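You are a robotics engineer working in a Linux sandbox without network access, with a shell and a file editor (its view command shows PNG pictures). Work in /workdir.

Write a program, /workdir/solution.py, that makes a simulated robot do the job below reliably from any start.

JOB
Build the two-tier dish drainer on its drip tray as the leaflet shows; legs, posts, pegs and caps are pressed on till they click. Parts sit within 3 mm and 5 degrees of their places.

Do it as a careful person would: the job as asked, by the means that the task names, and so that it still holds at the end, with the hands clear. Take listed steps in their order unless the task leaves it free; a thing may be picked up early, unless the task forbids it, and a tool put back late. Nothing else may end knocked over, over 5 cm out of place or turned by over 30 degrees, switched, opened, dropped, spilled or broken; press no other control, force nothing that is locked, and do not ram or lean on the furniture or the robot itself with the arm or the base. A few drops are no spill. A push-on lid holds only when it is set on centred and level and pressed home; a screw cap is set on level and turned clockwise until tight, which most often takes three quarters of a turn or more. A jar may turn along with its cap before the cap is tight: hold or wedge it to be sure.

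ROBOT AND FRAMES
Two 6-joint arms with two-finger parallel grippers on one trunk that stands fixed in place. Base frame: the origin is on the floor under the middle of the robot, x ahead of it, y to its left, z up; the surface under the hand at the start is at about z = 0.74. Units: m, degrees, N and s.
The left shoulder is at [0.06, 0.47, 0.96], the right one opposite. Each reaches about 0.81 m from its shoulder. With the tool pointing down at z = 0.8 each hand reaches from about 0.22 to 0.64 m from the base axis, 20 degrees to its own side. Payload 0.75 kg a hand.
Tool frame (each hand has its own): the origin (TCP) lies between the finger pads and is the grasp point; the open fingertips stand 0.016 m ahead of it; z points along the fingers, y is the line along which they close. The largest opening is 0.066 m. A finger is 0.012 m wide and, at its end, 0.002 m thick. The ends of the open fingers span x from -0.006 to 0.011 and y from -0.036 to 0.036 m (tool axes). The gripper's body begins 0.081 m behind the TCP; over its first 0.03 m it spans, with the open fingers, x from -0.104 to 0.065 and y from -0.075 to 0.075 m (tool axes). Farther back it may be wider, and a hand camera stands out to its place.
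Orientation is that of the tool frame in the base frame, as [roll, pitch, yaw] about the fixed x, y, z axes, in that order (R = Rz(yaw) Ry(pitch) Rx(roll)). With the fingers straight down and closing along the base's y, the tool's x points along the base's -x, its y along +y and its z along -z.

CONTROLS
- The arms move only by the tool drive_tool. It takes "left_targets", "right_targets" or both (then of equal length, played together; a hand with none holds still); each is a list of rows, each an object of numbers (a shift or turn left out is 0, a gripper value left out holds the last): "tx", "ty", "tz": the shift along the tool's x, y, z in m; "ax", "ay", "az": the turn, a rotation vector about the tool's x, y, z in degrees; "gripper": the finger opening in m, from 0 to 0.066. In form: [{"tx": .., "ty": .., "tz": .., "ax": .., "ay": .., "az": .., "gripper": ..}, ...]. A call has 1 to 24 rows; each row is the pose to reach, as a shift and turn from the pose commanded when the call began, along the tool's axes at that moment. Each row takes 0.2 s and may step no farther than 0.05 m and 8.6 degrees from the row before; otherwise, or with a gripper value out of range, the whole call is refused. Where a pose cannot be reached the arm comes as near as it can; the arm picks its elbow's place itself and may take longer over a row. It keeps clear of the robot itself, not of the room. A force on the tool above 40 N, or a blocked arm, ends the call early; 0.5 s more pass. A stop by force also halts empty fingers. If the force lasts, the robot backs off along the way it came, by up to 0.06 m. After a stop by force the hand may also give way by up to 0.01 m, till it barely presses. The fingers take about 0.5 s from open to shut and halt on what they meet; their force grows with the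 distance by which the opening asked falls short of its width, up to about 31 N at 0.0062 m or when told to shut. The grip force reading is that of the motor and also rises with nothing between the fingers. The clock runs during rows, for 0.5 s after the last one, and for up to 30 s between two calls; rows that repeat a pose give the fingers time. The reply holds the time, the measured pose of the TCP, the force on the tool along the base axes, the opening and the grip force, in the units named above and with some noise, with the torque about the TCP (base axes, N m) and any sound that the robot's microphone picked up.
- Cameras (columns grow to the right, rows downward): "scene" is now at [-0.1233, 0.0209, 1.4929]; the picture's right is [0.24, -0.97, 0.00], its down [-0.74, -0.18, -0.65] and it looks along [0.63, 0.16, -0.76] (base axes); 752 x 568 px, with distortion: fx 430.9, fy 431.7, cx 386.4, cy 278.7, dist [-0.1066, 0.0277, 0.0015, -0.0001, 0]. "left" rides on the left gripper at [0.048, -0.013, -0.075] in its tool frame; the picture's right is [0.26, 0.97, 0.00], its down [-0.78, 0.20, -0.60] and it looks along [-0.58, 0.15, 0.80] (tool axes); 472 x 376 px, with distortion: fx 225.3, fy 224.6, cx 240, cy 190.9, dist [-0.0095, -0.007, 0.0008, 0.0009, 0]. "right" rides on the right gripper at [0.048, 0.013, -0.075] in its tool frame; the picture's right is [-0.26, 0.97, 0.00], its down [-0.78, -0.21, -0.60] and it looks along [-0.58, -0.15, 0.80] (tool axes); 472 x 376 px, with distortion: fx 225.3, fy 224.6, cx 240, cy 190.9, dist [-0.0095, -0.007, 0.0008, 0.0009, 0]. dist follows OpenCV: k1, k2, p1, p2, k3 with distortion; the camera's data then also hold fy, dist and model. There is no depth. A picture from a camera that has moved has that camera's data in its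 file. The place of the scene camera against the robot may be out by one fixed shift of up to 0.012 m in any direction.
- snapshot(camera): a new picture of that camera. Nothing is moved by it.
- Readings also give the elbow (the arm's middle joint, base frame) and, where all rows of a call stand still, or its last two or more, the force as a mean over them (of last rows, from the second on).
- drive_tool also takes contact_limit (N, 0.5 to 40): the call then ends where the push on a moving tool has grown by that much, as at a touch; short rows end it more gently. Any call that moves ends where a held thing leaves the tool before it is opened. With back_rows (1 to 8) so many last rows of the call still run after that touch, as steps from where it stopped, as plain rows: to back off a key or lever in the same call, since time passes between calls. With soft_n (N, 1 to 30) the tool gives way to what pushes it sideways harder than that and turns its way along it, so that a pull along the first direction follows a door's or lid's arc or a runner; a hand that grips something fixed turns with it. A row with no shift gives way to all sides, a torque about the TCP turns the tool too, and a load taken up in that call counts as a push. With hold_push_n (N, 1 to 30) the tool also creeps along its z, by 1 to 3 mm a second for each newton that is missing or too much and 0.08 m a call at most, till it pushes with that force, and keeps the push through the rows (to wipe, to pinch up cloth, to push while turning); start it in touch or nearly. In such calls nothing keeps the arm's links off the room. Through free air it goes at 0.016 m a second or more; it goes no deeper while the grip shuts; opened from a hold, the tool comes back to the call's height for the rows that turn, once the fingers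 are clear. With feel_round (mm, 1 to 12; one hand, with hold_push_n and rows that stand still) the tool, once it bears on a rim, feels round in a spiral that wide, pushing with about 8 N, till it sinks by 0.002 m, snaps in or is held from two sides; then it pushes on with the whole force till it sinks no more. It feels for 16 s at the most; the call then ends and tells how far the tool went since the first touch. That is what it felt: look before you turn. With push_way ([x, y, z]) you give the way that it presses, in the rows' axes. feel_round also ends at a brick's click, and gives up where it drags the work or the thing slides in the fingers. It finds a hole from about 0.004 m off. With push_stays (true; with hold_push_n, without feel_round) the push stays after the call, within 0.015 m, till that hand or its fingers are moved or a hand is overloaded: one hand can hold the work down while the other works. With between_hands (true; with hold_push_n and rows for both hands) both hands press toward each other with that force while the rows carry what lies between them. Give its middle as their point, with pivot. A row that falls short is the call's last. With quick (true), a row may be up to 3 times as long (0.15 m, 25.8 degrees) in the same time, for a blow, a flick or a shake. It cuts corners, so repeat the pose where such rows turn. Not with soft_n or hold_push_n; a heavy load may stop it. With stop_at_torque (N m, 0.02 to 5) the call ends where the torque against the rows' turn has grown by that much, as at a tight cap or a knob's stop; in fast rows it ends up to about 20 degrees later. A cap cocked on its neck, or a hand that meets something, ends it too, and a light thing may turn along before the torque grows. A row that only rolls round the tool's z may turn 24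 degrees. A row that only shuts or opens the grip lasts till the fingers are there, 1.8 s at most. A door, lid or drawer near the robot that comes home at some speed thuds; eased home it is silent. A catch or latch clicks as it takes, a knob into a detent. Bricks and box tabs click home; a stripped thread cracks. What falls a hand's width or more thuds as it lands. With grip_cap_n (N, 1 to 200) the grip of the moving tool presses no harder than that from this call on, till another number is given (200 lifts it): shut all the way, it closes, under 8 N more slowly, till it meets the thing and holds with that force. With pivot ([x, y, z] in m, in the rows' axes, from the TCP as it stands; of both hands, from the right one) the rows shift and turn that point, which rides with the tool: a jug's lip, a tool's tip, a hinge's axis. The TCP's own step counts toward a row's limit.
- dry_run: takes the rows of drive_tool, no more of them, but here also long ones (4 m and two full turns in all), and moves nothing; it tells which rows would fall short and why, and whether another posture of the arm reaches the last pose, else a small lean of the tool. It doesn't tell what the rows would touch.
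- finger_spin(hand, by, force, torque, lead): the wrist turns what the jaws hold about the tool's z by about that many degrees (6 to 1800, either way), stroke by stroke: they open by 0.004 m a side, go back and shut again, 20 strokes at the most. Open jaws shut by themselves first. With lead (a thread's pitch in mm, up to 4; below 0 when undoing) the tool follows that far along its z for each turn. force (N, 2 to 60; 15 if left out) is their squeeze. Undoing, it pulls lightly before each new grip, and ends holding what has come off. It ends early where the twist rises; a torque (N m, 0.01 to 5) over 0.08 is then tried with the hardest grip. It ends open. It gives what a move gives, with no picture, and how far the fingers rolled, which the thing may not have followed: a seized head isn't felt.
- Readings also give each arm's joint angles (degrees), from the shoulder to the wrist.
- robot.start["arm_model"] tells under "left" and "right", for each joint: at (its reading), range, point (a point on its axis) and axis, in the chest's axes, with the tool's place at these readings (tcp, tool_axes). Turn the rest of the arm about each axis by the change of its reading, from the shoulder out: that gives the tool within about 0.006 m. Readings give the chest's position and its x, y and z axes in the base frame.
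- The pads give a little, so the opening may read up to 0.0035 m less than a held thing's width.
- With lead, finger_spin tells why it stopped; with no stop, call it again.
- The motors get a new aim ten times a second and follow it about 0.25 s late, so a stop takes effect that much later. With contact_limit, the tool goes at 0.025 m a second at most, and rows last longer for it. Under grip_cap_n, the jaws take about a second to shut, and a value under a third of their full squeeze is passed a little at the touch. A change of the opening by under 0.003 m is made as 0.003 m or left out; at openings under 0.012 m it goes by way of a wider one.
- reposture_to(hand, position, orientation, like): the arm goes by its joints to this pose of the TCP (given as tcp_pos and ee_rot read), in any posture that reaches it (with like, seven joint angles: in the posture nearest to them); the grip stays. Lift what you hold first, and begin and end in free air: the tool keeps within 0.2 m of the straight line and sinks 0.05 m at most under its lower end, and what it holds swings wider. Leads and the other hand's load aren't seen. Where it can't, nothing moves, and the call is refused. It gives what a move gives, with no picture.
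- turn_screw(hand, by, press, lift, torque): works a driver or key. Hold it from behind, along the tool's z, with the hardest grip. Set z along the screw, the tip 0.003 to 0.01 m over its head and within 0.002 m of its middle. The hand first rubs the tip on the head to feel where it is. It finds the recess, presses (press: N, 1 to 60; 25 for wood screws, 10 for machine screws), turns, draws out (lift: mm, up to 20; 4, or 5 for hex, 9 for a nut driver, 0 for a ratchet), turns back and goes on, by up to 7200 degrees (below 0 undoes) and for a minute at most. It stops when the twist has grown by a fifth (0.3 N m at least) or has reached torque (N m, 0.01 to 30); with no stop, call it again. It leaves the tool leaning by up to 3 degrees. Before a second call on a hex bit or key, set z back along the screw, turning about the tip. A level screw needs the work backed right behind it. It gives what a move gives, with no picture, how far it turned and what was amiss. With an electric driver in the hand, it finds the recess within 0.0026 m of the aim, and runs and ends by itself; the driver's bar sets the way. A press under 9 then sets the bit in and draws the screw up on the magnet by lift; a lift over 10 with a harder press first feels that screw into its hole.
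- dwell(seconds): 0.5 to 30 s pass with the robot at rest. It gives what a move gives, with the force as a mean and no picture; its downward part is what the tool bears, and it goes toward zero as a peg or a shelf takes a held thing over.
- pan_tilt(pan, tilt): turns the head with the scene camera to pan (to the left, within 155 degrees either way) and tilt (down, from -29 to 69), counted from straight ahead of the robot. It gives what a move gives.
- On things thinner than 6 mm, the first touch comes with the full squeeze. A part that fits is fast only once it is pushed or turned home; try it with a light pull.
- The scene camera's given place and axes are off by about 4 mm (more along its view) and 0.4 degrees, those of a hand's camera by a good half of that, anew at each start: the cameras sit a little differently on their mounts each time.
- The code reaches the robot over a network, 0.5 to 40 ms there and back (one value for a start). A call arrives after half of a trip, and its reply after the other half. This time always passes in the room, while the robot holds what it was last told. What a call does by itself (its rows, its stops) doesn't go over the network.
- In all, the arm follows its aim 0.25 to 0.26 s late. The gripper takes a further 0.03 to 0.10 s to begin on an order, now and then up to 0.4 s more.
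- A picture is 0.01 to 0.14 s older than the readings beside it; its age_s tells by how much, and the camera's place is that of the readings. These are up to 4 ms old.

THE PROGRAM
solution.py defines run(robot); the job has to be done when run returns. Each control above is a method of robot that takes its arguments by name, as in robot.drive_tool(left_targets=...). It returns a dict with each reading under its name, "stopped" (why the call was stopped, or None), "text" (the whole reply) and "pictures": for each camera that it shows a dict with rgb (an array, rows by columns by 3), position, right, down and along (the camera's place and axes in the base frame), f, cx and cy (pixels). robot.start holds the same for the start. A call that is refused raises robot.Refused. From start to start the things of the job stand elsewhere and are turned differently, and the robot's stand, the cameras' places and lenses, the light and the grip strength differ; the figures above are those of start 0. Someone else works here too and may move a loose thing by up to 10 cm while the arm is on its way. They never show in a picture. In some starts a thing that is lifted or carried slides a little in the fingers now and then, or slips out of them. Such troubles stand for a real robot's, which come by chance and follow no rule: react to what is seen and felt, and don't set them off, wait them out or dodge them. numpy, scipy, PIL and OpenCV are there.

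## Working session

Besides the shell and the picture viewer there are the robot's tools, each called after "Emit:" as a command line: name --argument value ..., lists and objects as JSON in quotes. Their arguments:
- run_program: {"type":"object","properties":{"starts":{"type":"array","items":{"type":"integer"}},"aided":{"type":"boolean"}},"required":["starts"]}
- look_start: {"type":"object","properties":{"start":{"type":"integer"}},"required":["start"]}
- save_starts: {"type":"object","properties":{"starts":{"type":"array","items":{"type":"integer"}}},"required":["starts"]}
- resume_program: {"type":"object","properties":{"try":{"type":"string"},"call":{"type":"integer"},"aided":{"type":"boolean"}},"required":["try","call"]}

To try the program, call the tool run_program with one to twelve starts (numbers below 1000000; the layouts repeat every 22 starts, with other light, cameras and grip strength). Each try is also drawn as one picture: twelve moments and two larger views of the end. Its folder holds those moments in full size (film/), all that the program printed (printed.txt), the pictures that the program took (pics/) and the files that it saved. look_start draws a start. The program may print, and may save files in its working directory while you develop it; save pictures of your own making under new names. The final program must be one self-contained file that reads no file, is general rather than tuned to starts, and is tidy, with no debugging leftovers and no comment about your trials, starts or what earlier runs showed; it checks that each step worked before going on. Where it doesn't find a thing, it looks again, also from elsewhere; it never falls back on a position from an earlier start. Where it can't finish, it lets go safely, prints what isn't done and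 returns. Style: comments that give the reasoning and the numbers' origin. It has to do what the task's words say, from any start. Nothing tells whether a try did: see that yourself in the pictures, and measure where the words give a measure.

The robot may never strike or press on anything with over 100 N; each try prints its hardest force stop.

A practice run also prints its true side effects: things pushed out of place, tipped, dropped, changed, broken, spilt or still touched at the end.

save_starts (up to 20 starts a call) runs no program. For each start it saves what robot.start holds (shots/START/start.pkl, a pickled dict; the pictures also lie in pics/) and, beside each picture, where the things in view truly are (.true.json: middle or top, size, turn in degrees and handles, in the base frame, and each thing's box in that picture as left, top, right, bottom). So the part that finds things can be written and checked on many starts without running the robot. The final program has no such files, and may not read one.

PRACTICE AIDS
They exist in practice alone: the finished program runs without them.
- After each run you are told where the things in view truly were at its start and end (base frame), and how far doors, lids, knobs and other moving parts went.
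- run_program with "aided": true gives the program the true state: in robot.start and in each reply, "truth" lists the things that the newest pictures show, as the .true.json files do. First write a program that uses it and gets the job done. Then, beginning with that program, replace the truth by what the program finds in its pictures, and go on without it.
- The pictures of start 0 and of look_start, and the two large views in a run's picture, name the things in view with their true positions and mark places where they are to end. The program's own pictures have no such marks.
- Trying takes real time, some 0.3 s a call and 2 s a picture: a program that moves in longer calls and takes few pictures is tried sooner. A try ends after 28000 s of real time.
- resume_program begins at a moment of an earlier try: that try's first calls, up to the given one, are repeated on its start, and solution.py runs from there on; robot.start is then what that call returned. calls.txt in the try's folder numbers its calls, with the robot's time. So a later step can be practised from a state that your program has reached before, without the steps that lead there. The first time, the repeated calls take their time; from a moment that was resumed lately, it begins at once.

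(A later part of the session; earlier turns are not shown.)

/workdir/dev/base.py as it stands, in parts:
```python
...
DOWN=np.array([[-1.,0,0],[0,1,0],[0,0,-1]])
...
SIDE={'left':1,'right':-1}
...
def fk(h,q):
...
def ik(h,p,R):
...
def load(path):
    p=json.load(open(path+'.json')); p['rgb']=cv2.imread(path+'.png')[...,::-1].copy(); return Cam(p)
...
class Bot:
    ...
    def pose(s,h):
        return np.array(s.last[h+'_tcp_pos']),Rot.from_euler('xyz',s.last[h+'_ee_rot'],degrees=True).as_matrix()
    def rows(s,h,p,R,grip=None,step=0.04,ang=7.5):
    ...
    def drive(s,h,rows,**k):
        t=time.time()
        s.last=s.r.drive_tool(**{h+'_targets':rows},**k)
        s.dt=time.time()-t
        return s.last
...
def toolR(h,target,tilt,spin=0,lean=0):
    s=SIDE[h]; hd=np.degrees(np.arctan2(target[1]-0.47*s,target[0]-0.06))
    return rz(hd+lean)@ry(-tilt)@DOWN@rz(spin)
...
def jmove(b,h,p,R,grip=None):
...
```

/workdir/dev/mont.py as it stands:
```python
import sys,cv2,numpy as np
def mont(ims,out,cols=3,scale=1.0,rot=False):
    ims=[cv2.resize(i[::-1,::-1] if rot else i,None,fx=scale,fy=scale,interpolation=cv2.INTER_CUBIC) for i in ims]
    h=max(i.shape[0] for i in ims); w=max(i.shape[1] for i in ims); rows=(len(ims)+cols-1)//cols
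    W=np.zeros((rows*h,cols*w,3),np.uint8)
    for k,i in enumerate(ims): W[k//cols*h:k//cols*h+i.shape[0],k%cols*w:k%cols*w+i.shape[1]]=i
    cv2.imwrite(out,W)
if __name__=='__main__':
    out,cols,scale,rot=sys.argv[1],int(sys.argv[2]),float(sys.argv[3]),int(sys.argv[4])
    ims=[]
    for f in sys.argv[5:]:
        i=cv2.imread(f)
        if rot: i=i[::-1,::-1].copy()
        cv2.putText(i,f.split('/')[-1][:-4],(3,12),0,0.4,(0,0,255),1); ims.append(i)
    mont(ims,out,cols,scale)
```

```bash
cd /workdir; cat dev/base.py dev/lib.py dev/models0.py dev/dims.py
```

```text
import numpy as np, time, pickle, os, cv2, json
from scipy.spatial.transform import Rotation as Rot
DOWN=np.array([[-1.,0,0],[0,1,0],[0,0,-1]])
def rz(a): return Rot.from_euler('z',a,degrees=True).as_matrix()
def ry(a): return Rot.from_euler('y',a,degrees=True).as_matrix()
def rx(a): return Rot.from_euler('x',a,degrees=True).as_matrix()
def unit(v): v=np.asarray(v,float); return v/np.linalg.norm(v)
SIDE={'left':1,'right':-1}
LU,LF,LT=0.3059,0.3,0.1997
def fk(h,q):
    s=SIDE[h]; q=list(q)
    if len(q)==7: del q[2]
    R=rz(-s*q[0]); sh=np.array([0.06,0.47*s,0.96])
    R2=R@ry(q[1]); el=sh+R2@np.array([0.06,0,0.3])
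    R3=R2@ry(q[2]-90); w=el+R3@np.array([LF,0,0])
    R6=R3@rx(-s*q[3])@ry(q[4])@rx(-s*q[5])
    Rt=R6@np.array([[0,0,1.],[0,1,0],[-1,0,0]])
    return w+Rt[:,2]*LT,Rt
def ik(h,p,R):
    s=SIDE[h]; w=np.asarray(p)-R[:,2]*LT-np.array([0.06,0.47*s,0.96])
    hd=np.degrees(np.arctan2(w[1],w[0])); r=np.hypot(w[0],w[1]); d=np.linalg.norm(w)
    if d>LU+LF-1e-3: return None
    e=np.degrees(np.arctan2(w[2],r)); a=np.degrees(np.arccos((LU**2+d*d-LF**2)/(2*LU*d))); b=np.degrees(np.arccos((LF**2+d*d-LU**2)/(2*LF*d)))
    q1=78.69-(e+a); q2=90-q1-(e-b)
    M=(rz(hd)@ry(q1+q2-90)).T@R@np.array([[0,0,1.],[0,1,0],[-1,0,0]]).T
    t=Rot.from_matrix(M).as_euler('XYX',degrees=True)
    return np.array([-s*hd,q1,q2,-s*t[0],t[1],-s*t[2]]),d
class Cam:
    def __init__(s,p):
        s.p=np.array(p['position'],float); R=np.array([p['right'],p['down'],p['along']],float).T
        u,_,v=np.linalg.svd(R); s.R=u@v
        s.K=np.array([[p['f'],0,p['cx']],[0,p.get('fy',p['f']),p['cy']],[0,0,1.]]); s.d=np.array(p.get('dist',[0]*5),float); s.rgb=p.get('rgb')
    def proj(s,P):
        X=(np.asarray(P,float)-s.p)@s.R; x=X[...,0]/X[...,2]; y=X[...,1]/X[...,2]; r=x*x+y*y
        k1,k2,p1,p2,k3=s.d; f=1+r*(k1+r*(k2+r*k3))
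        return np.stack([s.K[0,0]*(x*f+2*p1*x*y+p2*(r+2*x*x))+s.K[0,2],s.K[1,1]*(y*f+p1*(r+2*y*y)+2*p2*x*y)+s.K[1,2]],-1)
    def ray(s,uv):
        n=cv2.undistortPoints(np.array(uv,float).reshape(-1,1,2),s.K,s.d).reshape(-1,2)
        return np.c_[n,np.ones(len(n))]@s.R.T
    def onz(s,uv,z):
        r=s.ray(uv); return s.p+r*((z-s.p[2])/r[:,2])[:,None]
def load(path):
    p=json.load(open(path+'.json')); p['rgb']=cv2.imread(path+'.png')[...,::-1].copy(); return Cam(p)
def camT(h):
    s=SIDE[h]; R=np.array([[0.26*s,0.97,0],[-0.78,0.205*s,-0.6],[-0.58,0.15*s,0.8]]).T
    u,_,v=np.linalg.svd(R); return np.array([0.048,-0.013*s,-0.075]),u@v
def lookpose(h,target,dist,R):
    t,Rc=camT(h)
    return np.array(target)-R@(t+Rc[:,2]*dist)
class Bot:
    def __init__(s,robot):
        s.r=robot; s.last=robot.start; s.log=[]; s.n=0
    def pose(s,h):
        return np.array(s.last[h+'_tcp_pos']),Rot.from_euler('xyz',s.last[h+'_ee_rot'],degrees=True).as_matrix()
    def rows(s,h,p,R,grip=None,step=0.04,ang=7.5):
        p0,R0=s.pose(h)
        d=R0.T@(np.array(p)-p0); w=Rot.from_matrix(R0.T@R).as_rotvec(degrees=True)
        n=int(max(1,np.ceil(np.linalg.norm(d)/step),np.ceil(np.linalg.norm(w)/ang)))
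        out=[]
        for i in range(1,min(n,24)+1):
            a,b=d*i/n,w*i/n
            r=dict(tx=a[0],ty=a[1],tz=a[2],ax=b[0],ay=b[1],az=b[2])
            r={k:float(v) for k,v in r.items()}
            if grip is not None: r['gripper']=grip
            out.append(r)
        return out,n<=24
    def drive(s,h,rows,**k):
        t=time.time()
        s.last=s.r.drive_tool(**{h+'_targets':rows},**k)
        s.dt=time.time()-t
        return s.last
    def move(s,h,p,R,grip=None,**k):
        while True:
            rows,done=s.rows(h,p,R,grip)
            s.drive(h,rows,**k)
            if done or s.last['stopped']: break
        q,Q=s.pose(h)
        print(h,'move',np.round(p,4),'err mm',np.round((q-p)*1e3,1),'deg',np.round(Rot.from_matrix(Q@R.T).as_rotvec(degrees=True),1),s.last['stopped'],'%.2fs'%s.dt)
        return s.last
    def snap(s,c,tag=''):
        r=s.r.snapshot(camera=c); p=r['pictures'][c]
        s.log.append(dict(tag=tag,cam=c,pic=p,truth=r.get('truth'),read={k:v for k,v in s.last.items() if k not in('pictures','truth')}))
        return Cam(p)
    def save(s): pickle.dump(s.log,open('log.pkl','wb'))
def toolR(h,target,tilt,spin=0,lean=0):
    s=SIDE[h]; hd=np.degrees(np.arctan2(target[1]-0.47*s,target[0]-0.06))
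    return rz(hd+lean)@ry(-tilt)@DOWN@rz(spin)
def viewpose(h,target,R,pt=(0.012,0,0.04)):
    return np.array(target)-R@np.array(pt)
def jmove(b,h,p,R,grip=None):
    s=ik(h,p,R)
    if s is None: print('unreachable',p); return False
    q1=s[0]; p0,R0=b.pose(h); q0=np.delete(b.last[h+'_joint angles'],2)
    n=1
    while True:
        P=[fk(h,q0+(q1-q0)*i/n) for i in range(n+1)]
        if all(np.linalg.norm(a[0]-c[0])<0.045 and Rot.from_matrix(a[1].T@c[1]).magnitude()<np.radians(8) for a,c in zip(P,P[1:])): break
        n+=1
    for k in range(0,n,24):
        p0,R0=P[k]; rows=[]
        for a,A in P[k+1:k+25]:
            r=dict(zip(('tx','ty','tz','ax','ay','az'),map(float,np.r_[R0.T@(a-p0),Rot.from_matrix(R0.T@A).as_rotvec(degrees=True)])))
            if grip is not None: r['gripper']=grip
            rows.append(r)
        b.drive(h,rows)
        if 'reach' in b.last['text'] or b.last['stopped']: print(b.last['text'])
    q,Q=b.pose(h)
    print(h,'jmove',np.round(p,3),q1.round(),'err mm',np.round((q-p)*1e3,1),'deg',np.round(Rot.from_matrix(Q@R.T).as_rotvec(degrees=True),1),'%.1fs'%b.dt)
    return True
import glob,pickle,json,sys,time
for _f in sorted(glob.glob('/workdir/src/*.py')): exec(compile(open(_f).read(),_f,'exec'))
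from mont import mont
np.set_printoptions(suppress=True,linewidth=170,precision=2)
def draw(v,T,parts,im=None,col=(0,0,255),s=2,blockers=()):
    if im is None: im=cv2.resize(v.rgb[...,::-1],None,fx=s,fy=s,interpolation=cv2.INTER_CUBIC)
    P=v.visible(T,parts,blockers,2.5)[:,:3]
    for u in v.project(apply(T,P)): 
        x,y=np.round((u+.5)*s-.5).astype(int); im[y:y+1+(s>2),x:x+1+(s>2)]=col
    return im
from lib import *
def tray(d):
    X,Y,H,W,F=d['X'],d['Y'],d['H'],d['W'],d['F']
    lines=rectangle(X,Y,H,1,-1)+rectangle(X-W,Y-W,H,-1,-1)+rectangle(X,Y,d['B'])+rectangle(X-W,Y-W,F,-1,1)
    stud=[(d['fr']+3,F),(d['fr'],F),(d['fr'],d['fh'])]+spigot(d['sr'],d['fh'],d['sh'],d['ch'])
    rounds=[(d['sx']+a*d['a'],b*d['b'],stud) for a in(1,-1) for b in (1,-1)]
    rounds.append((d['rx'],0,[(d['ro']+5,F),(d['ro'],F),(d['ro'],d['rh']),(d['ri'],d['rh']),(d['ri'],F)]))
    return Shape(lines,rounds,walls(X,Y,W,0,H)+[((-X,-Y,0),(X,Y,F))])
TRAY0=dict(X=165,Y=86,B=3,H=17,W=2.9,F=6.2,fr=12,fh=10.4,sr=6,sh=22,ch=1.5,sx=-35,a=110,b=65,rx=125,ro=30.3,ri=25.3,rh=19.4)
def readpose(r,h): return pose(r[h+'_tcp_pos'],Rotation.from_euler('xyz',r[h+'_ee_rot'],degrees=True).as_matrix())
def mkview(l,off=np.zeros(3)):
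    v=View(l['pic']); h=l['cam']
    if h!='scene':
        v.tool=readpose(l['read'],h); v.mount=inv(v.tool)@v.pose; v.mount[:3,3]+=off; g=l['read'][h+'_opening']
        for P in FINGER:
            for s in(1,-1): v.cover(apply(inv(v.mount),(P+[0,g/2,0])*[1,s,1]),7)
    return v
def truthpose(truth,name):
    t=[t for t in truth if t['name']==name][0]
    return pose(t['centre'][:2]+[t['foot_top_z'][0]],turn('z',t['yaw']))
def spread_of(T,about,sp,sa):
    # covariance in T's axes of a motion about the point `about` (in T's frame)
    A=np.eye(6); A[:3,3:]=np.cross(np.eye(3),about).T*-1*-1
    A[:3,3:]=np.array([[0,-about[2],about[1]],[about[2],0,-about[0]],[-about[1],about[0],0]])
    return A@np.diag([sp**2]*3+[(sa*DEG)**2]*3)@A.T
from models0 import *
def refine(make,d,items,free,steps=(1,0.5,0.25,0.25),sig=0.7):
    # items: [view, T(camera frame), spread]
    def score(d):
        S=[(make(d),np.eye(4))]; tot=n=0
        for v,T,_ in items:
            P=v.visible(T,S,(),3.0)
            if len(P)<5: continue
            e,_=v.match(T,P,4); tot+=np.exp(-.5*(e/sig)**2).mean(); n+=1
        return tot/n
    for st in steps:
        for k in free:
            b=score(d)
            for sg in (1,-1):
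                while True:
                    e=dict(d); e[k]+=sg*st; s=score(e)
                    if s>b+1e-4: b,d=s,e
                    else: break
        for it in items: it[1]=it[0].fit([(make(d),np.eye(4))],it[1],it[2],tries=1).pose
        print(round(b,3),d,flush=True)
    return d
def collect(files,name,S,tags=None,minshare=.5,mincount=150,maxd=.3):
    items=[]
    for fn in files:
        L=pickle.load(open(fn,'rb')); tr=[l for l in L if l['cam']=='scene'][0]['truth']
        W=truthpose(tr,name)
        for l in L:
            if l['cam']=='scene' or (tags and l['tag'] not in tags): continue
            v=mkview(l); T=inv(v.pose)@W
            if np.linalg.norm(T[:3,3])>maxd: continue
            sp=spread_of(T,(inv(W)@v.tool)[:3,3],.005,2)
            f=v.fit([(S,np.eye(4))],T,sp,tries=8)
            if f.share>minshare and f.count>mincount: items.append([v,f.pose,sp])
    return items
if __name__=='__main__':
    items=collect(['../runs/005_start0/log.pkl','../runs/006_start0/log.pkl','../runs/006_start4/log.pkl'],'drip tray',tray(TRAY0),maxd=.3); print(len(items))
    d=refine(tray,TRAY0,items[:30],[k for k in TRAY0 if k not in('X','sh')])
    print([round(v.fit([(tray(d),np.eye(4))],T,sp).share,2) for v,T,sp in items])
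```

View /workdir/start0/pics/000_scene.png

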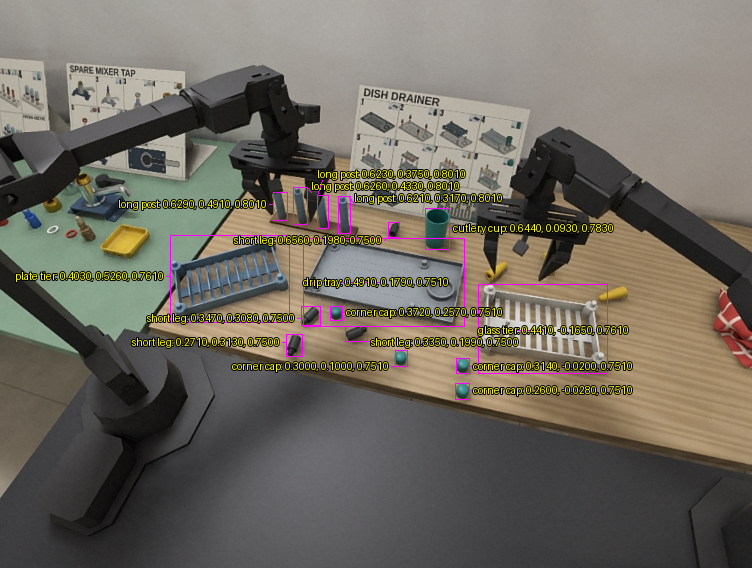

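```bash
cd /workdir; cat shots/0/pics/000_scene.true.json | head -c 3500; echo; cat dev/mont.py; ls runs/005_start0/pics | head -80; python -c "
import pickle
L=pickle.load(open('runs/005_start0/log.pkl','rb'))
print([(i,l['tag'],l['cam']) for i,l in enumerate(L)])"
```

```text
{"time_s": 0.0, "things": [{"name": "drip tray", "centre": [0.491, 0.179, 0.751], "size": [0.33, 0.172, 0.022], "yaw": -91.0, "tilt": 0, "foot_top_z": [0.74, 0.762], "box": [303, 238, 464, 326]}, {"name": "cutlery cup", "centre": [0.644, 0.093, 0.783], "size": [0.055, 0.054, 0.085], "yaw": 125.0, "tilt": 0, "foot_top_z": [0.74, 0.825], "box": [425, 208, 449, 249]}, {"name": "plate tier", "centre": [0.403, 0.526, 0.761], "size": [0.246, 0.156, 0.042], "yaw": 126.0, "tilt": 0, "foot_top_z": [0.74, 0.782], "box": [170, 235, 289, 322]}, {"name": "glass tier", "centre": [0.441, -0.165, 0.761], "size": [0.246, 0.156, 0.042], "yaw": -87.0, "tilt": 0, "foot_top_z": [0.74, 0.782], "box": [478, 284, 607, 373]}, {"name": "short leg", "centre": [0.656, 0.198, 0.75], "size": [0.021, 0.021, 0.042], "yaw": 177.0, "tilt": 90, "foot_top_z": [0.74, 0.761], "box": [388, 222, 399, 237]}, {"name": "long post", "centre": [0.629, 0.491, 0.801], "size": [0.021, 0.021, 0.107], "yaw": -92.0, "tilt": 0, "foot_top_z": [0.748, 0.855], "box": [273, 192, 287, 220]}, {"name": "corner cap", "centre": [0.3, 0.1, 0.751], "size": [0.024, 0.024, 0.021], "yaw": 44.0, "tilt": 0, "foot_top_z": [0.74, 0.761], "box": [395, 350, 407, 366]}, {"name": "short leg", "centre": [0.335, 0.199, 0.75], "size": [0.021, 0.021, 0.042], "yaw": 133.0, "tilt": 90, "foot_top_z": [0.74, 0.761], "box": [345, 326, 367, 341]}, {"name": "long post", "centre": [0.626, 0.433, 0.801], "size": [0.021, 0.021, 0.107], "yaw": -92.0, "tilt": 0, "foot_top_z": [0.748,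 0.855], "box": [293, 187, 307, 224]}, {"name": "corner cap", "centre": [0.372, 0.257, 0.751], "size": [0.024, 0.024, 0.021], "yaw": -95.0, "tilt": 0, "foot_top_z": [0.74, 0.761], "box": [330, 306, 342, 320]}, {"name": "short leg", "centre": [0.271, 0.313, 0.75], "size": [0.021, 0.021, 0.042], "yaw": 4.0, "tilt": 90, "foot_top_z": [0.74, 0.761], "box": [286, 334, 302, 356]}, {"name": "long post", "centre": [0.623, 0.375, 0.801], "size": [0.021, 0.021, 0.107], "yaw": -92.0, "tilt": 0, "foot_top_z": [0.748, 0.855], "box": [317, 195, 328, 228]}, {"name": "corner cap", "centre": [0.314, -0.02, 0.751], "size": [0.024, 0.024, 0.021], "yaw": -174.0, "tilt": 0, "foot_top_z": [0.74, 0.761], "box": [456, 358, 469, 373]}, {"name": "short leg", "centre": [0.347, 0.308, 0.75], "size": [0.021, 0.021, 0.042], "yaw": -21.0, "tilt": 90, "foot_top_z": [0.74, 0.761], "box": [301, 306, 320, 325]}, {"name": "long post", "centre": [0.621, 0.317, 0.801], "size": [0.021, 0.021, 0.107], "yaw": -92.0, "tilt": 0, "foot_top_z": [0.748, 0.855], "box": [338, 196, 350, 233]}, {"name": "corner cap", "centre": [0.26, -0.028, 0.751], "size": [0.024, 0.024, 0.021], "yaw": -169.0, "tilt": 0, "foot_top_z": [0.74, 0.761], "box": [455, 383, 469, 399]}]}
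import sys,cv2,numpy as np
def mont(ims,out,cols=3,scale=1.0,rot=False):
    ims=[cv2.resize(i[::-1,::-1] if rot else i,None,fx=scale,fy=scale,interpolation=cv2.INTER_CUBIC) for i in ims]
    h=max(i.shape[0] for i in ims); w=max(i.shape[1] for i in ims); rows=(len(ims)+cols-1)//cols
    W=np.zeros((rows*h,cols*w,3),np.uint8)
    for k,i in enumerate(ims): W[k//cols*h:k//cols*h+i.shape[0],k%cols*w:k%cols*w+i.shape[1]]=i
    cv2.imwrite(out,W)
if __name__=='__main__':
    out,cols,scale,rot=sys.argv[1],int(sys.argv[2]),float(sys.argv[3]),int(sys.argv[4])
    ims=[]
    for f in sys.argv[5:]:
        i=cv2.imread(f)
        if rot: i=i[::-1,::-1].copy()
        cv2.putText(i,f.split('/')[-1][:-4],(3,12),0,0.4,(0,0,255),1); ims.append(i)
    mont(ims,out,cols,scale)
000_left.json
000_left.png
000_right.json
000_right.png
000_scene.json
000_scene.png
003_left.json
003_left.png
006_left.json
006_left.png
008_left.json
008_left.png
010_left.json
010_left.png
012_left.json
012_left.png
015_left.json
015_left.png
017_left.json
017_left.png
019_left.json
019_left.png
021_left.json
021_left.png
023_left.json
023_left.png
026_left.json
026_left.png
028_left.json
028_left.png
032_right.json
032_right.png
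034_right.json
034_right.png
036_right.json
036_right.png
038_right.json
038_right.png
041_right.json
041_right.png
043_right.json
043_right.png
044_scene.json
044_scene.png
[(0, 'tray', 'left'), (1, 'stud', 'left'), (2, 'stud', 'left'), (3, 'ring', 'left'), (4, 'leg', 'left'), (5, 'leg', 'left'), (6, 'leg', 'left'), (7, 'cap', 'left'), (8, 'plate', 'left'), (9, 'plate', 'left'), (10, 'plate', 'left'), (11, 'posts', 'left'), (12, 'glass', 'right'), (13, 'glass', 'right'), (14, 'glass', 'right'), (15, 'peg', 'right'), (16, 'peg', 'right'), (17, 'peg', 'right'), (18, '', 'scene')]
```

```bash
cd /workdir; python dev/mont.py /tmp/m.png 3 1.3 1 runs/005_start0/pics/{021,023,026}_left.png runs/005_start0/pics/{032,034,036}_right.png; python dev/mont.py /tmp/m2.png 3 1.3 1 runs/005_start0/pics/{012,015,019,028}_left.png runs/005_start0/pics/{038,041}_right.png
```

```text
(no output)
```

View /tmp/m.png

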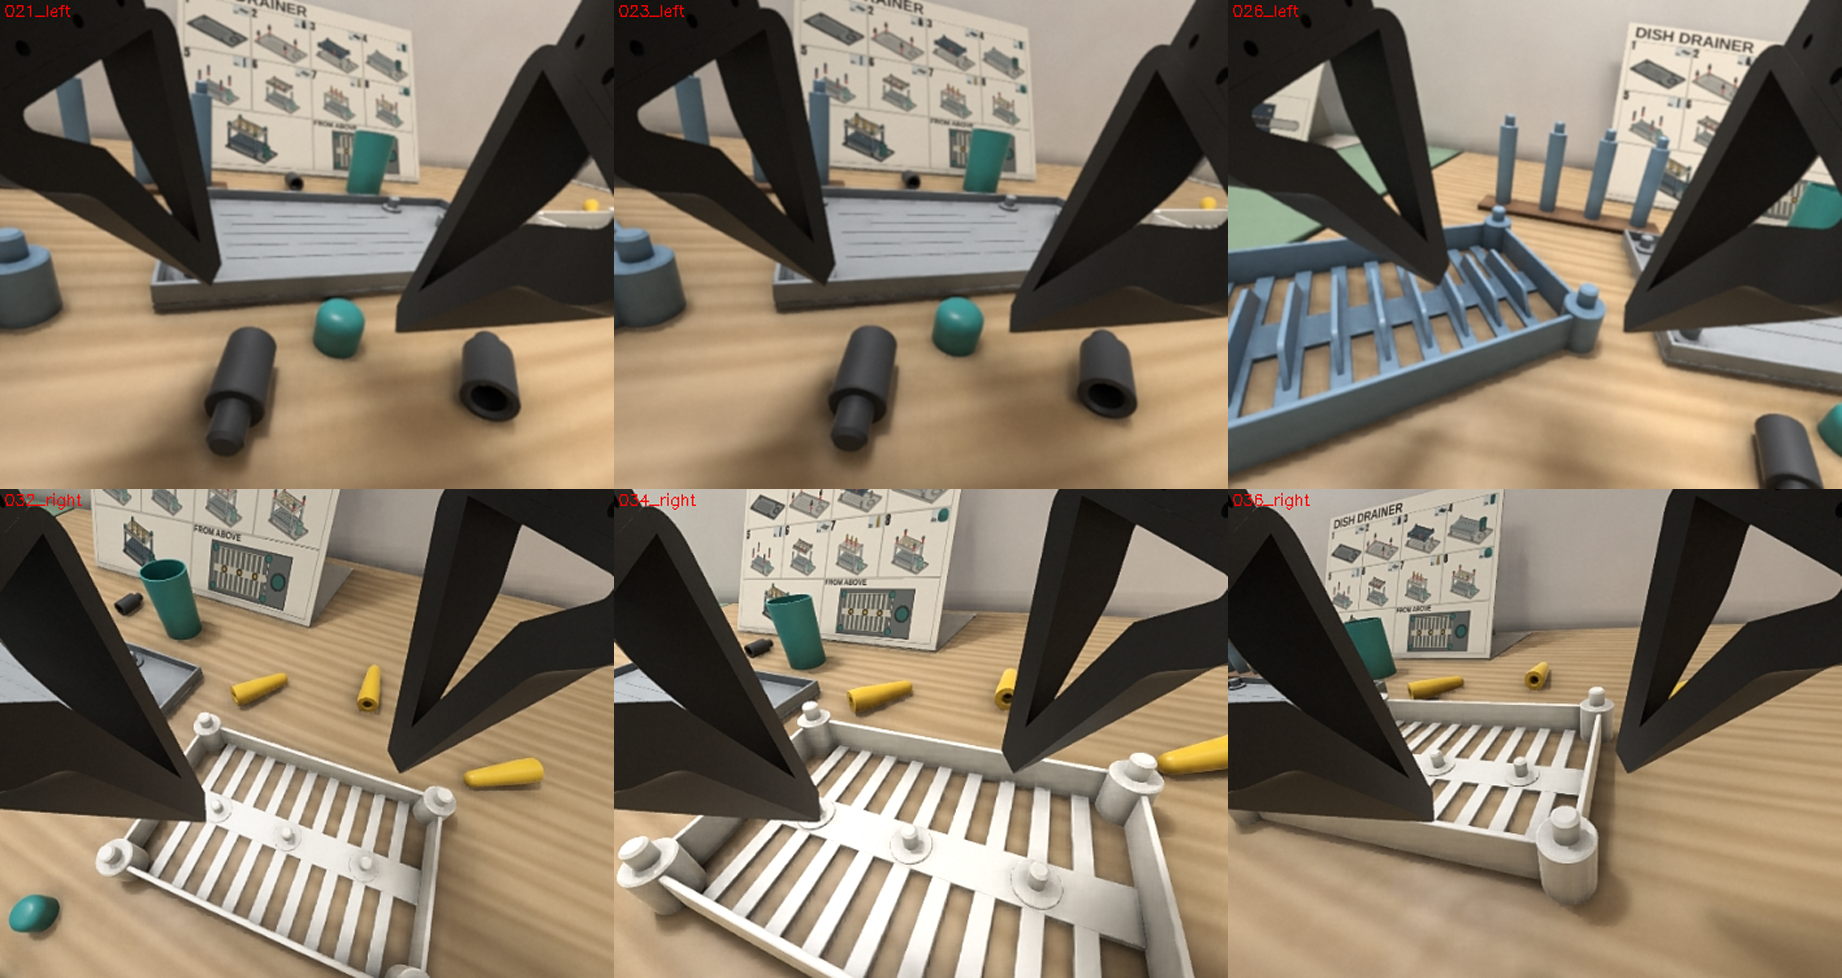

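View /tmp/m2.png

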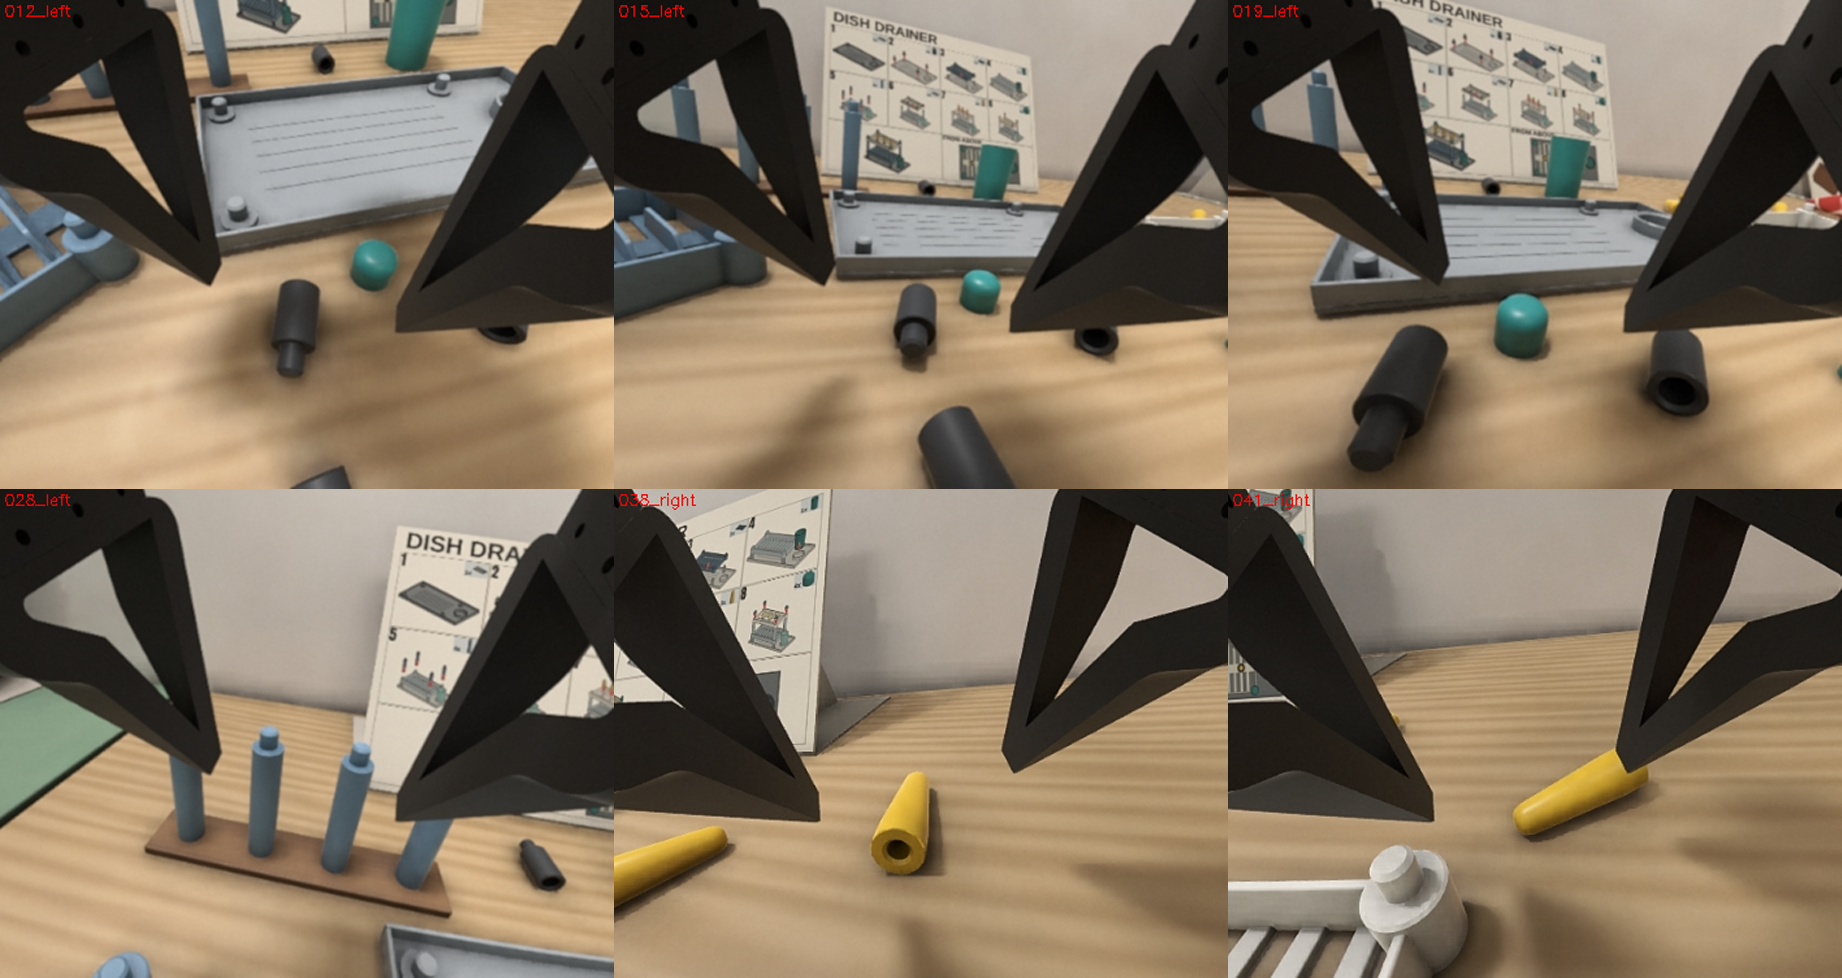

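```bash
cd /workdir; cat > solution.py <<'EOF'
import sys,os
sys.path.insert(0,'/workdir/dev')
from base import *
def run(robot):
    b=Bot(robot); rec=[]
    for h in SIDE: jmove(b,h,[0.35,0.45*SIDE[h],1.0],DOWN)
    h='right'; R=toolR(h,[.55,-.75],25); p=np.array([.5,-.75,.83])
    jmove(b,h,p+[0,0,.1],R)
    b.last=robot.reposture_to(hand=h,position=list(p),orientation=list(Rot.from_matrix(R).as_euler('xyz',degrees=True)))
    cmd=ik(h,p,R)[0]
    def go(qs,tag,**k):
        nonlocal cmd
        p0,R0=fk(h,cmd); rows=[]
        for q in qs:
            a,A=fk(h,q); rows.append(dict(zip(('tx','ty','tz','ax','ay','az'),map(float,np.r_[R0.T@(a-p0),Rot.from_matrix(R0.T@A).as_rotvec(degrees=True)])),gripper=0.0))
        b.drive(h,rows,**k); cmd=np.array(qs[-1]); pp,RR=b.pose(h)
        rec.append(dict(tag=tag,cmd=cmd.copy(),q=ik(h,pp,RR)[0],qr=b.last[h+'_joint angles'],p=pp,F=b.last[h+'_contact_force'],M=b.last[h+'_wrist_torque'],stop=b.last['stopped'],t=b.last['time'],text=b.last['text']))
    q0=cmd.copy()
    go([q0],'zero')
    for a in [2,-2,2,-2,0]: go([cmd+(q0+a-cmd)*k/4 for k in (1,2,3,4)],'big')
    for a in list(np.arange(-.2,-1.3,-.2))+list(np.arange(-1.0,1.1,.2)): go([q0+a],'small')
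    for a in range(3): go([cmd],'still')
    for z in (0.81,0.78,0.76,0.75,0.745,0.74,0.735,0.73,0.725,0.72,0.715,0.71,0.715,0.72,0.73,0.74,0.76,0.78):
        go([ik(h,[p[0],p[1],z],R)[0]]*3,'press')
        if b.last['stopped']: print(b.last['text']); break
    pickle.dump(rec,open('rec.pkl','wb'))
EOF
```

```text
(no output)
```

Emit:
run_program --starts '[4,20]' --aided true

```text
start 4: the program ran to its end; ended at 44 s after 42 calls; force stops 1, the hardest at 40 N; side effects: tea towel is still touched; picture: runs/008_start4/film.png
truly, at the start (base frame, m): drip tray middle [0.491, 0.034, 0.751], turned -91.0 degrees; cutlery cup middle [0.52, -0.505, 0.783], turned -85.0 degrees; plate tier middle [0.349, 0.346, 0.761], turned -89.0 degrees; glass tier middle [0.44, -0.302, 0.761], turned -90.0 degrees; short leg middle [0.332, 0.162, 0.75], turned 52.0 degrees; long post middle [0.495, 0.428, 0.801], turned -59.0 degrees; corner cap middle [0.637, -0.041, 0.751], turned 50.0 degrees; short leg middle [0.264, 0.112, 0.75], turned -101.0 degrees; long post middle [0.525, 0.379, 0.801], turned -59.0 degrees; corner cap middle [0.309, 0.036, 0.751], turned -60.0 degrees; short leg middle [0.354, -0.15, 0.75], turned 174.0 degrees; long post middle [0.555, 0.329, 0.801], turned -59.0 degrees; corner cap middle [0.368, -0.029, 0.751], turned -168.0 degrees; short leg middle [0.295, -0.075, 0.75], turned 16.0 degrees; long post middle [0.585, 0.279, 0.801], turned -59.0 degrees; corner cap middle [0.33, -0.194, 0.751], turned -148.0 degrees
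truly, at the end (base frame, m): drip tray middle [0.491, 0.034, 0.751], turned -91.0 degrees; cutlery cup middle [0.52, -0.505, 0.783], turned -85.0 degrees; plate tier middle [0.349, 0.346, 0.761], turned -89.0 degrees; glass tier middle [0.44, -0.302, 0.761], turned -90.0 degrees; short leg middle [0.332, 0.162, 0.75], turned 52.0 degrees; long post middle [0.495, 0.428, 0.801], turned -59.0 degrees; corner cap middle [0.637, -0.041, 0.751], turned 50.0 degrees; short leg middle [0.264, 0.112, 0.75], turned -101.0 degrees; long post middle [0.525, 0.379, 0.801], turned -59.0 degrees; corner cap middle [0.309, 0.036, 0.751], turned -60.0 degrees; short leg middle [0.354, -0.15, 0.75], turned 174.0 degrees; long post middle [0.555, 0.329, 0.801], turned -59.0 degrees; corner cap middle [0.368, -0.029, 0.751], turned -168.0 degrees; short leg middle [0.295, -0.075, 0.75], turned 16.0 degrees; long post middle [0.585, 0.279, 0.801], turned -59.0 degrees; corner cap middle [0.33, -0.194, 0.751], turned -148.0 degrees
left jmove [0.35 0.45 1.  ] [  4. -12. 114.  -0.  77.   4.] err mm [ 1.6 -2.2 -1.7] deg [-0.7  0.5  0. ] 1.5s
right jmove [ 0.35 -0.45  1.  ] [  4. -12. 114.   0.  77.   4.] err mm [ 0.6  2.6 -3.9] deg [ 1.2  0.4 -0.1] 2.1s
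right jmove [ 0.5  -0.75  0.93] [-33.  20.  92.   2.  43.  -4.] err mm [-5.4  4.  -5.9] deg [ 1.1  0.5 -0.2] 2.0s
time: 43.9
left_tcp_pos: [0.3496, 0.4485, 0.9979]
left_ee_rot: [-179.1, -0.1, -180.0]
left_contact_force: [0.5, -0.1, 0.3]
left_mean force: [0.59, 0.93, -0.51]
left_wrist_torque: [-0.03, 0.04, -0.02]
left_opening: 0.0659
left_finger_force: 0.1
left_joint angles: [3.6, -11.5, 0.0, 114.7, 0.9, 76.9, 3.3]
left_elbow: [0.058, 0.4701, 1.2661]
right_tcp_pos: [0.5232, -0.7649, 0.7585]
right_ee_rot: [-179.2, 31.4, 150.8]
right_contact_force: [-0.9, 1.7, 5.4]
right_mean force: [-10.55, 7.01, 37.06]
right_wrist_torque: [0.01, 0.0, 0.01]
right_opening: 0.0
right_finger_force: 26.0
right_joint angles: [-32.9, 40.7, 0.0, 96.4, 5.3, 11.6, -8.4]
right_elbow: [0.2619, -0.6008, 1.149]
right joints allow a turn about the tool's z of: [180.0, -170.0]
chest position: [-0.0001, 0.0002, 0.96]
chest axes: [[1.0, 0.0, 0.0001], [0.0, 1.0, -0.0002], [-0.0001, 0.0002, 1.0]]
head pan, tilt: [6.9, 56.6]
stops so far: 1, the hardest at 40 N
stopped in row 3 (right hand): the force on the tool passed its limit at 40 N (the readings are from after the stop); the commanded pose is now the measured one

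start 20: the program ran to its end; ended at 43 s after 42 calls; force stops 1, the hardest at 40 N; side effects: tea towel is still touched; picture: runs/008_start20/film.png
truly, at the start (base frame, m): drip tray middle [0.49, 0.02, 0.751], turned -90.0 degrees; cutlery cup middle [0.653, -0.298, 0.783], turned -43.0 degrees; plate tier middle [0.439, 0.349, 0.761], turned -90.0 degrees; glass tier middle [0.455, -0.403, 0.761], turned -89.0 degrees; short leg middle [0.297, -0.124, 0.75], turned 34.0 degrees; long post middle [0.609, 0.44, 0.801], turned -93.0 degrees; corner cap middle [0.332, -0.309, 0.751], turned 125.0 degrees; short leg middle [0.301, -0.025, 0.75], turned 145.0 degrees; long post middle [0.606, 0.382, 0.801], turned -93.0 degrees; corner cap middle [0.617, 0.038, 0.751], turned -4.0 degrees; short leg middle [0.291, 0.201, 0.75], turned 94.0 degrees; long post middle [0.603, 0.325, 0.801], turned -93.0 degrees; corner cap middle [0.3, 0.029, 0.751], turned 137.0 degrees; short leg middle [0.377, -0.072, 0.75], turned 82.0 degrees; long post middle [0.6, 0.267, 0.801], turned -93.0 degrees; corner cap middle [0.368, 0.047, 0.751], turned 151.0 degrees
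truly, at the end (base frame, m): drip tray middle [0.49, 0.02, 0.751], turned -90.0 degrees; cutlery cup middle [0.653, -0.298, 0.783], turned -43.0 degrees; plate tier middle [0.439, 0.349, 0.761], turned -90.0 degrees; glass tier middle [0.455, -0.403, 0.761], turned -89.0 degrees; short leg middle [0.297, -0.124, 0.75], turned 34.0 degrees; long post middle [0.609, 0.44, 0.801], turned -93.0 degrees; corner cap middle [0.332, -0.309, 0.751], turned 125.0 degrees; short leg middle [0.301, -0.025, 0.75], turned 145.0 degrees; long post middle [0.606, 0.382, 0.801], turned -93.0 degrees; corner cap middle [0.617, 0.038, 0.751], turned -4.0 degrees; short leg middle [0.291, 0.201, 0.75], turned 94.0 degrees; long post middle [0.603, 0.325, 0.801], turned -93.0 degrees; corner cap middle [0.3, 0.029, 0.751], turned 137.0 degrees; short leg middle [0.377, -0.072, 0.75], turned 82.0 degrees; long post middle [0.6, 0.267, 0.801], turned -93.0 degrees; corner cap middle [0.368, 0.047, 0.751], turned 151.0 degrees
left jmove [0.35 0.45 1.  ] [  4. -12. 114.  -0.  77.   4.] err mm [ 3.6 -2.4 -1.2] deg [-0.5  0.2  0.1] 1.6s
right jmove [ 0.35 -0.45  1.  ] [  4. -12. 114.   0.  77.   4.] err mm [ 0.4  3.4 -0.4] deg [ 0.9  0.2 -0.2] 2.3s
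right jmove [ 0.5  -0.75  0.93] [-33.  20.  92.   2.  43.  -4.] err mm [-1.9  3.7 -0.3] deg [1.2 0.4 0.1] 2.4s
time: 43.3
left_tcp_pos: [0.3519, 0.448, 0.9987]
left_ee_rot: [-179.3, -0.1, -179.9]
left_contact_force: [1.3, 1.1, -1.0]
left_mean force: [0.35, 0.55, -0.72]
left_wrist_torque: [0.01, 0.05, -0.03]
left_opening: 0.066
left_finger_force: 0.1
left_joint angles: [3.8, -11.2, 0.0, 114.1, 0.7, 77.1, 3.7]
left_elbow: [0.0601, 0.47, 1.266]
right_tcp_pos: [0.5239, -0.7636, 0.7608]
right_ee_rot: [-179.6, 31.5, 150.4]
right_contact_force: [-1.5, -0.3, 5.2]
right_mean force: [-9.59, 8.09, 39.31]
right_wrist_torque: [-0.08, -0.01, -0.04]
right_opening: 0.0
right_finger_force: 16.5
right_joint angles: [-32.8, 40.3, 0.0, 96.5, 6.1, 11.8, -8.7]
right_elbow: [0.261, -0.5999, 1.1501]
right joints allow a turn about the tool's z of: [180.0, -170.0]
chest position: [-0.0002, -0.0, 0.9598]
chest axes: [[1.0, 0.0, 0.0001], [0.0, 1.0, -0.0002], [-0.0001, 0.0002, 1.0]]
head pan, tilt: [-8.9, 54.0]
stops so far: 1, the hardest at 40 N
stopped in row 3 (right hand): the force on the tool passed its limit at 40 N (the readings are from after the stop); the commanded pose is now the measured one
```

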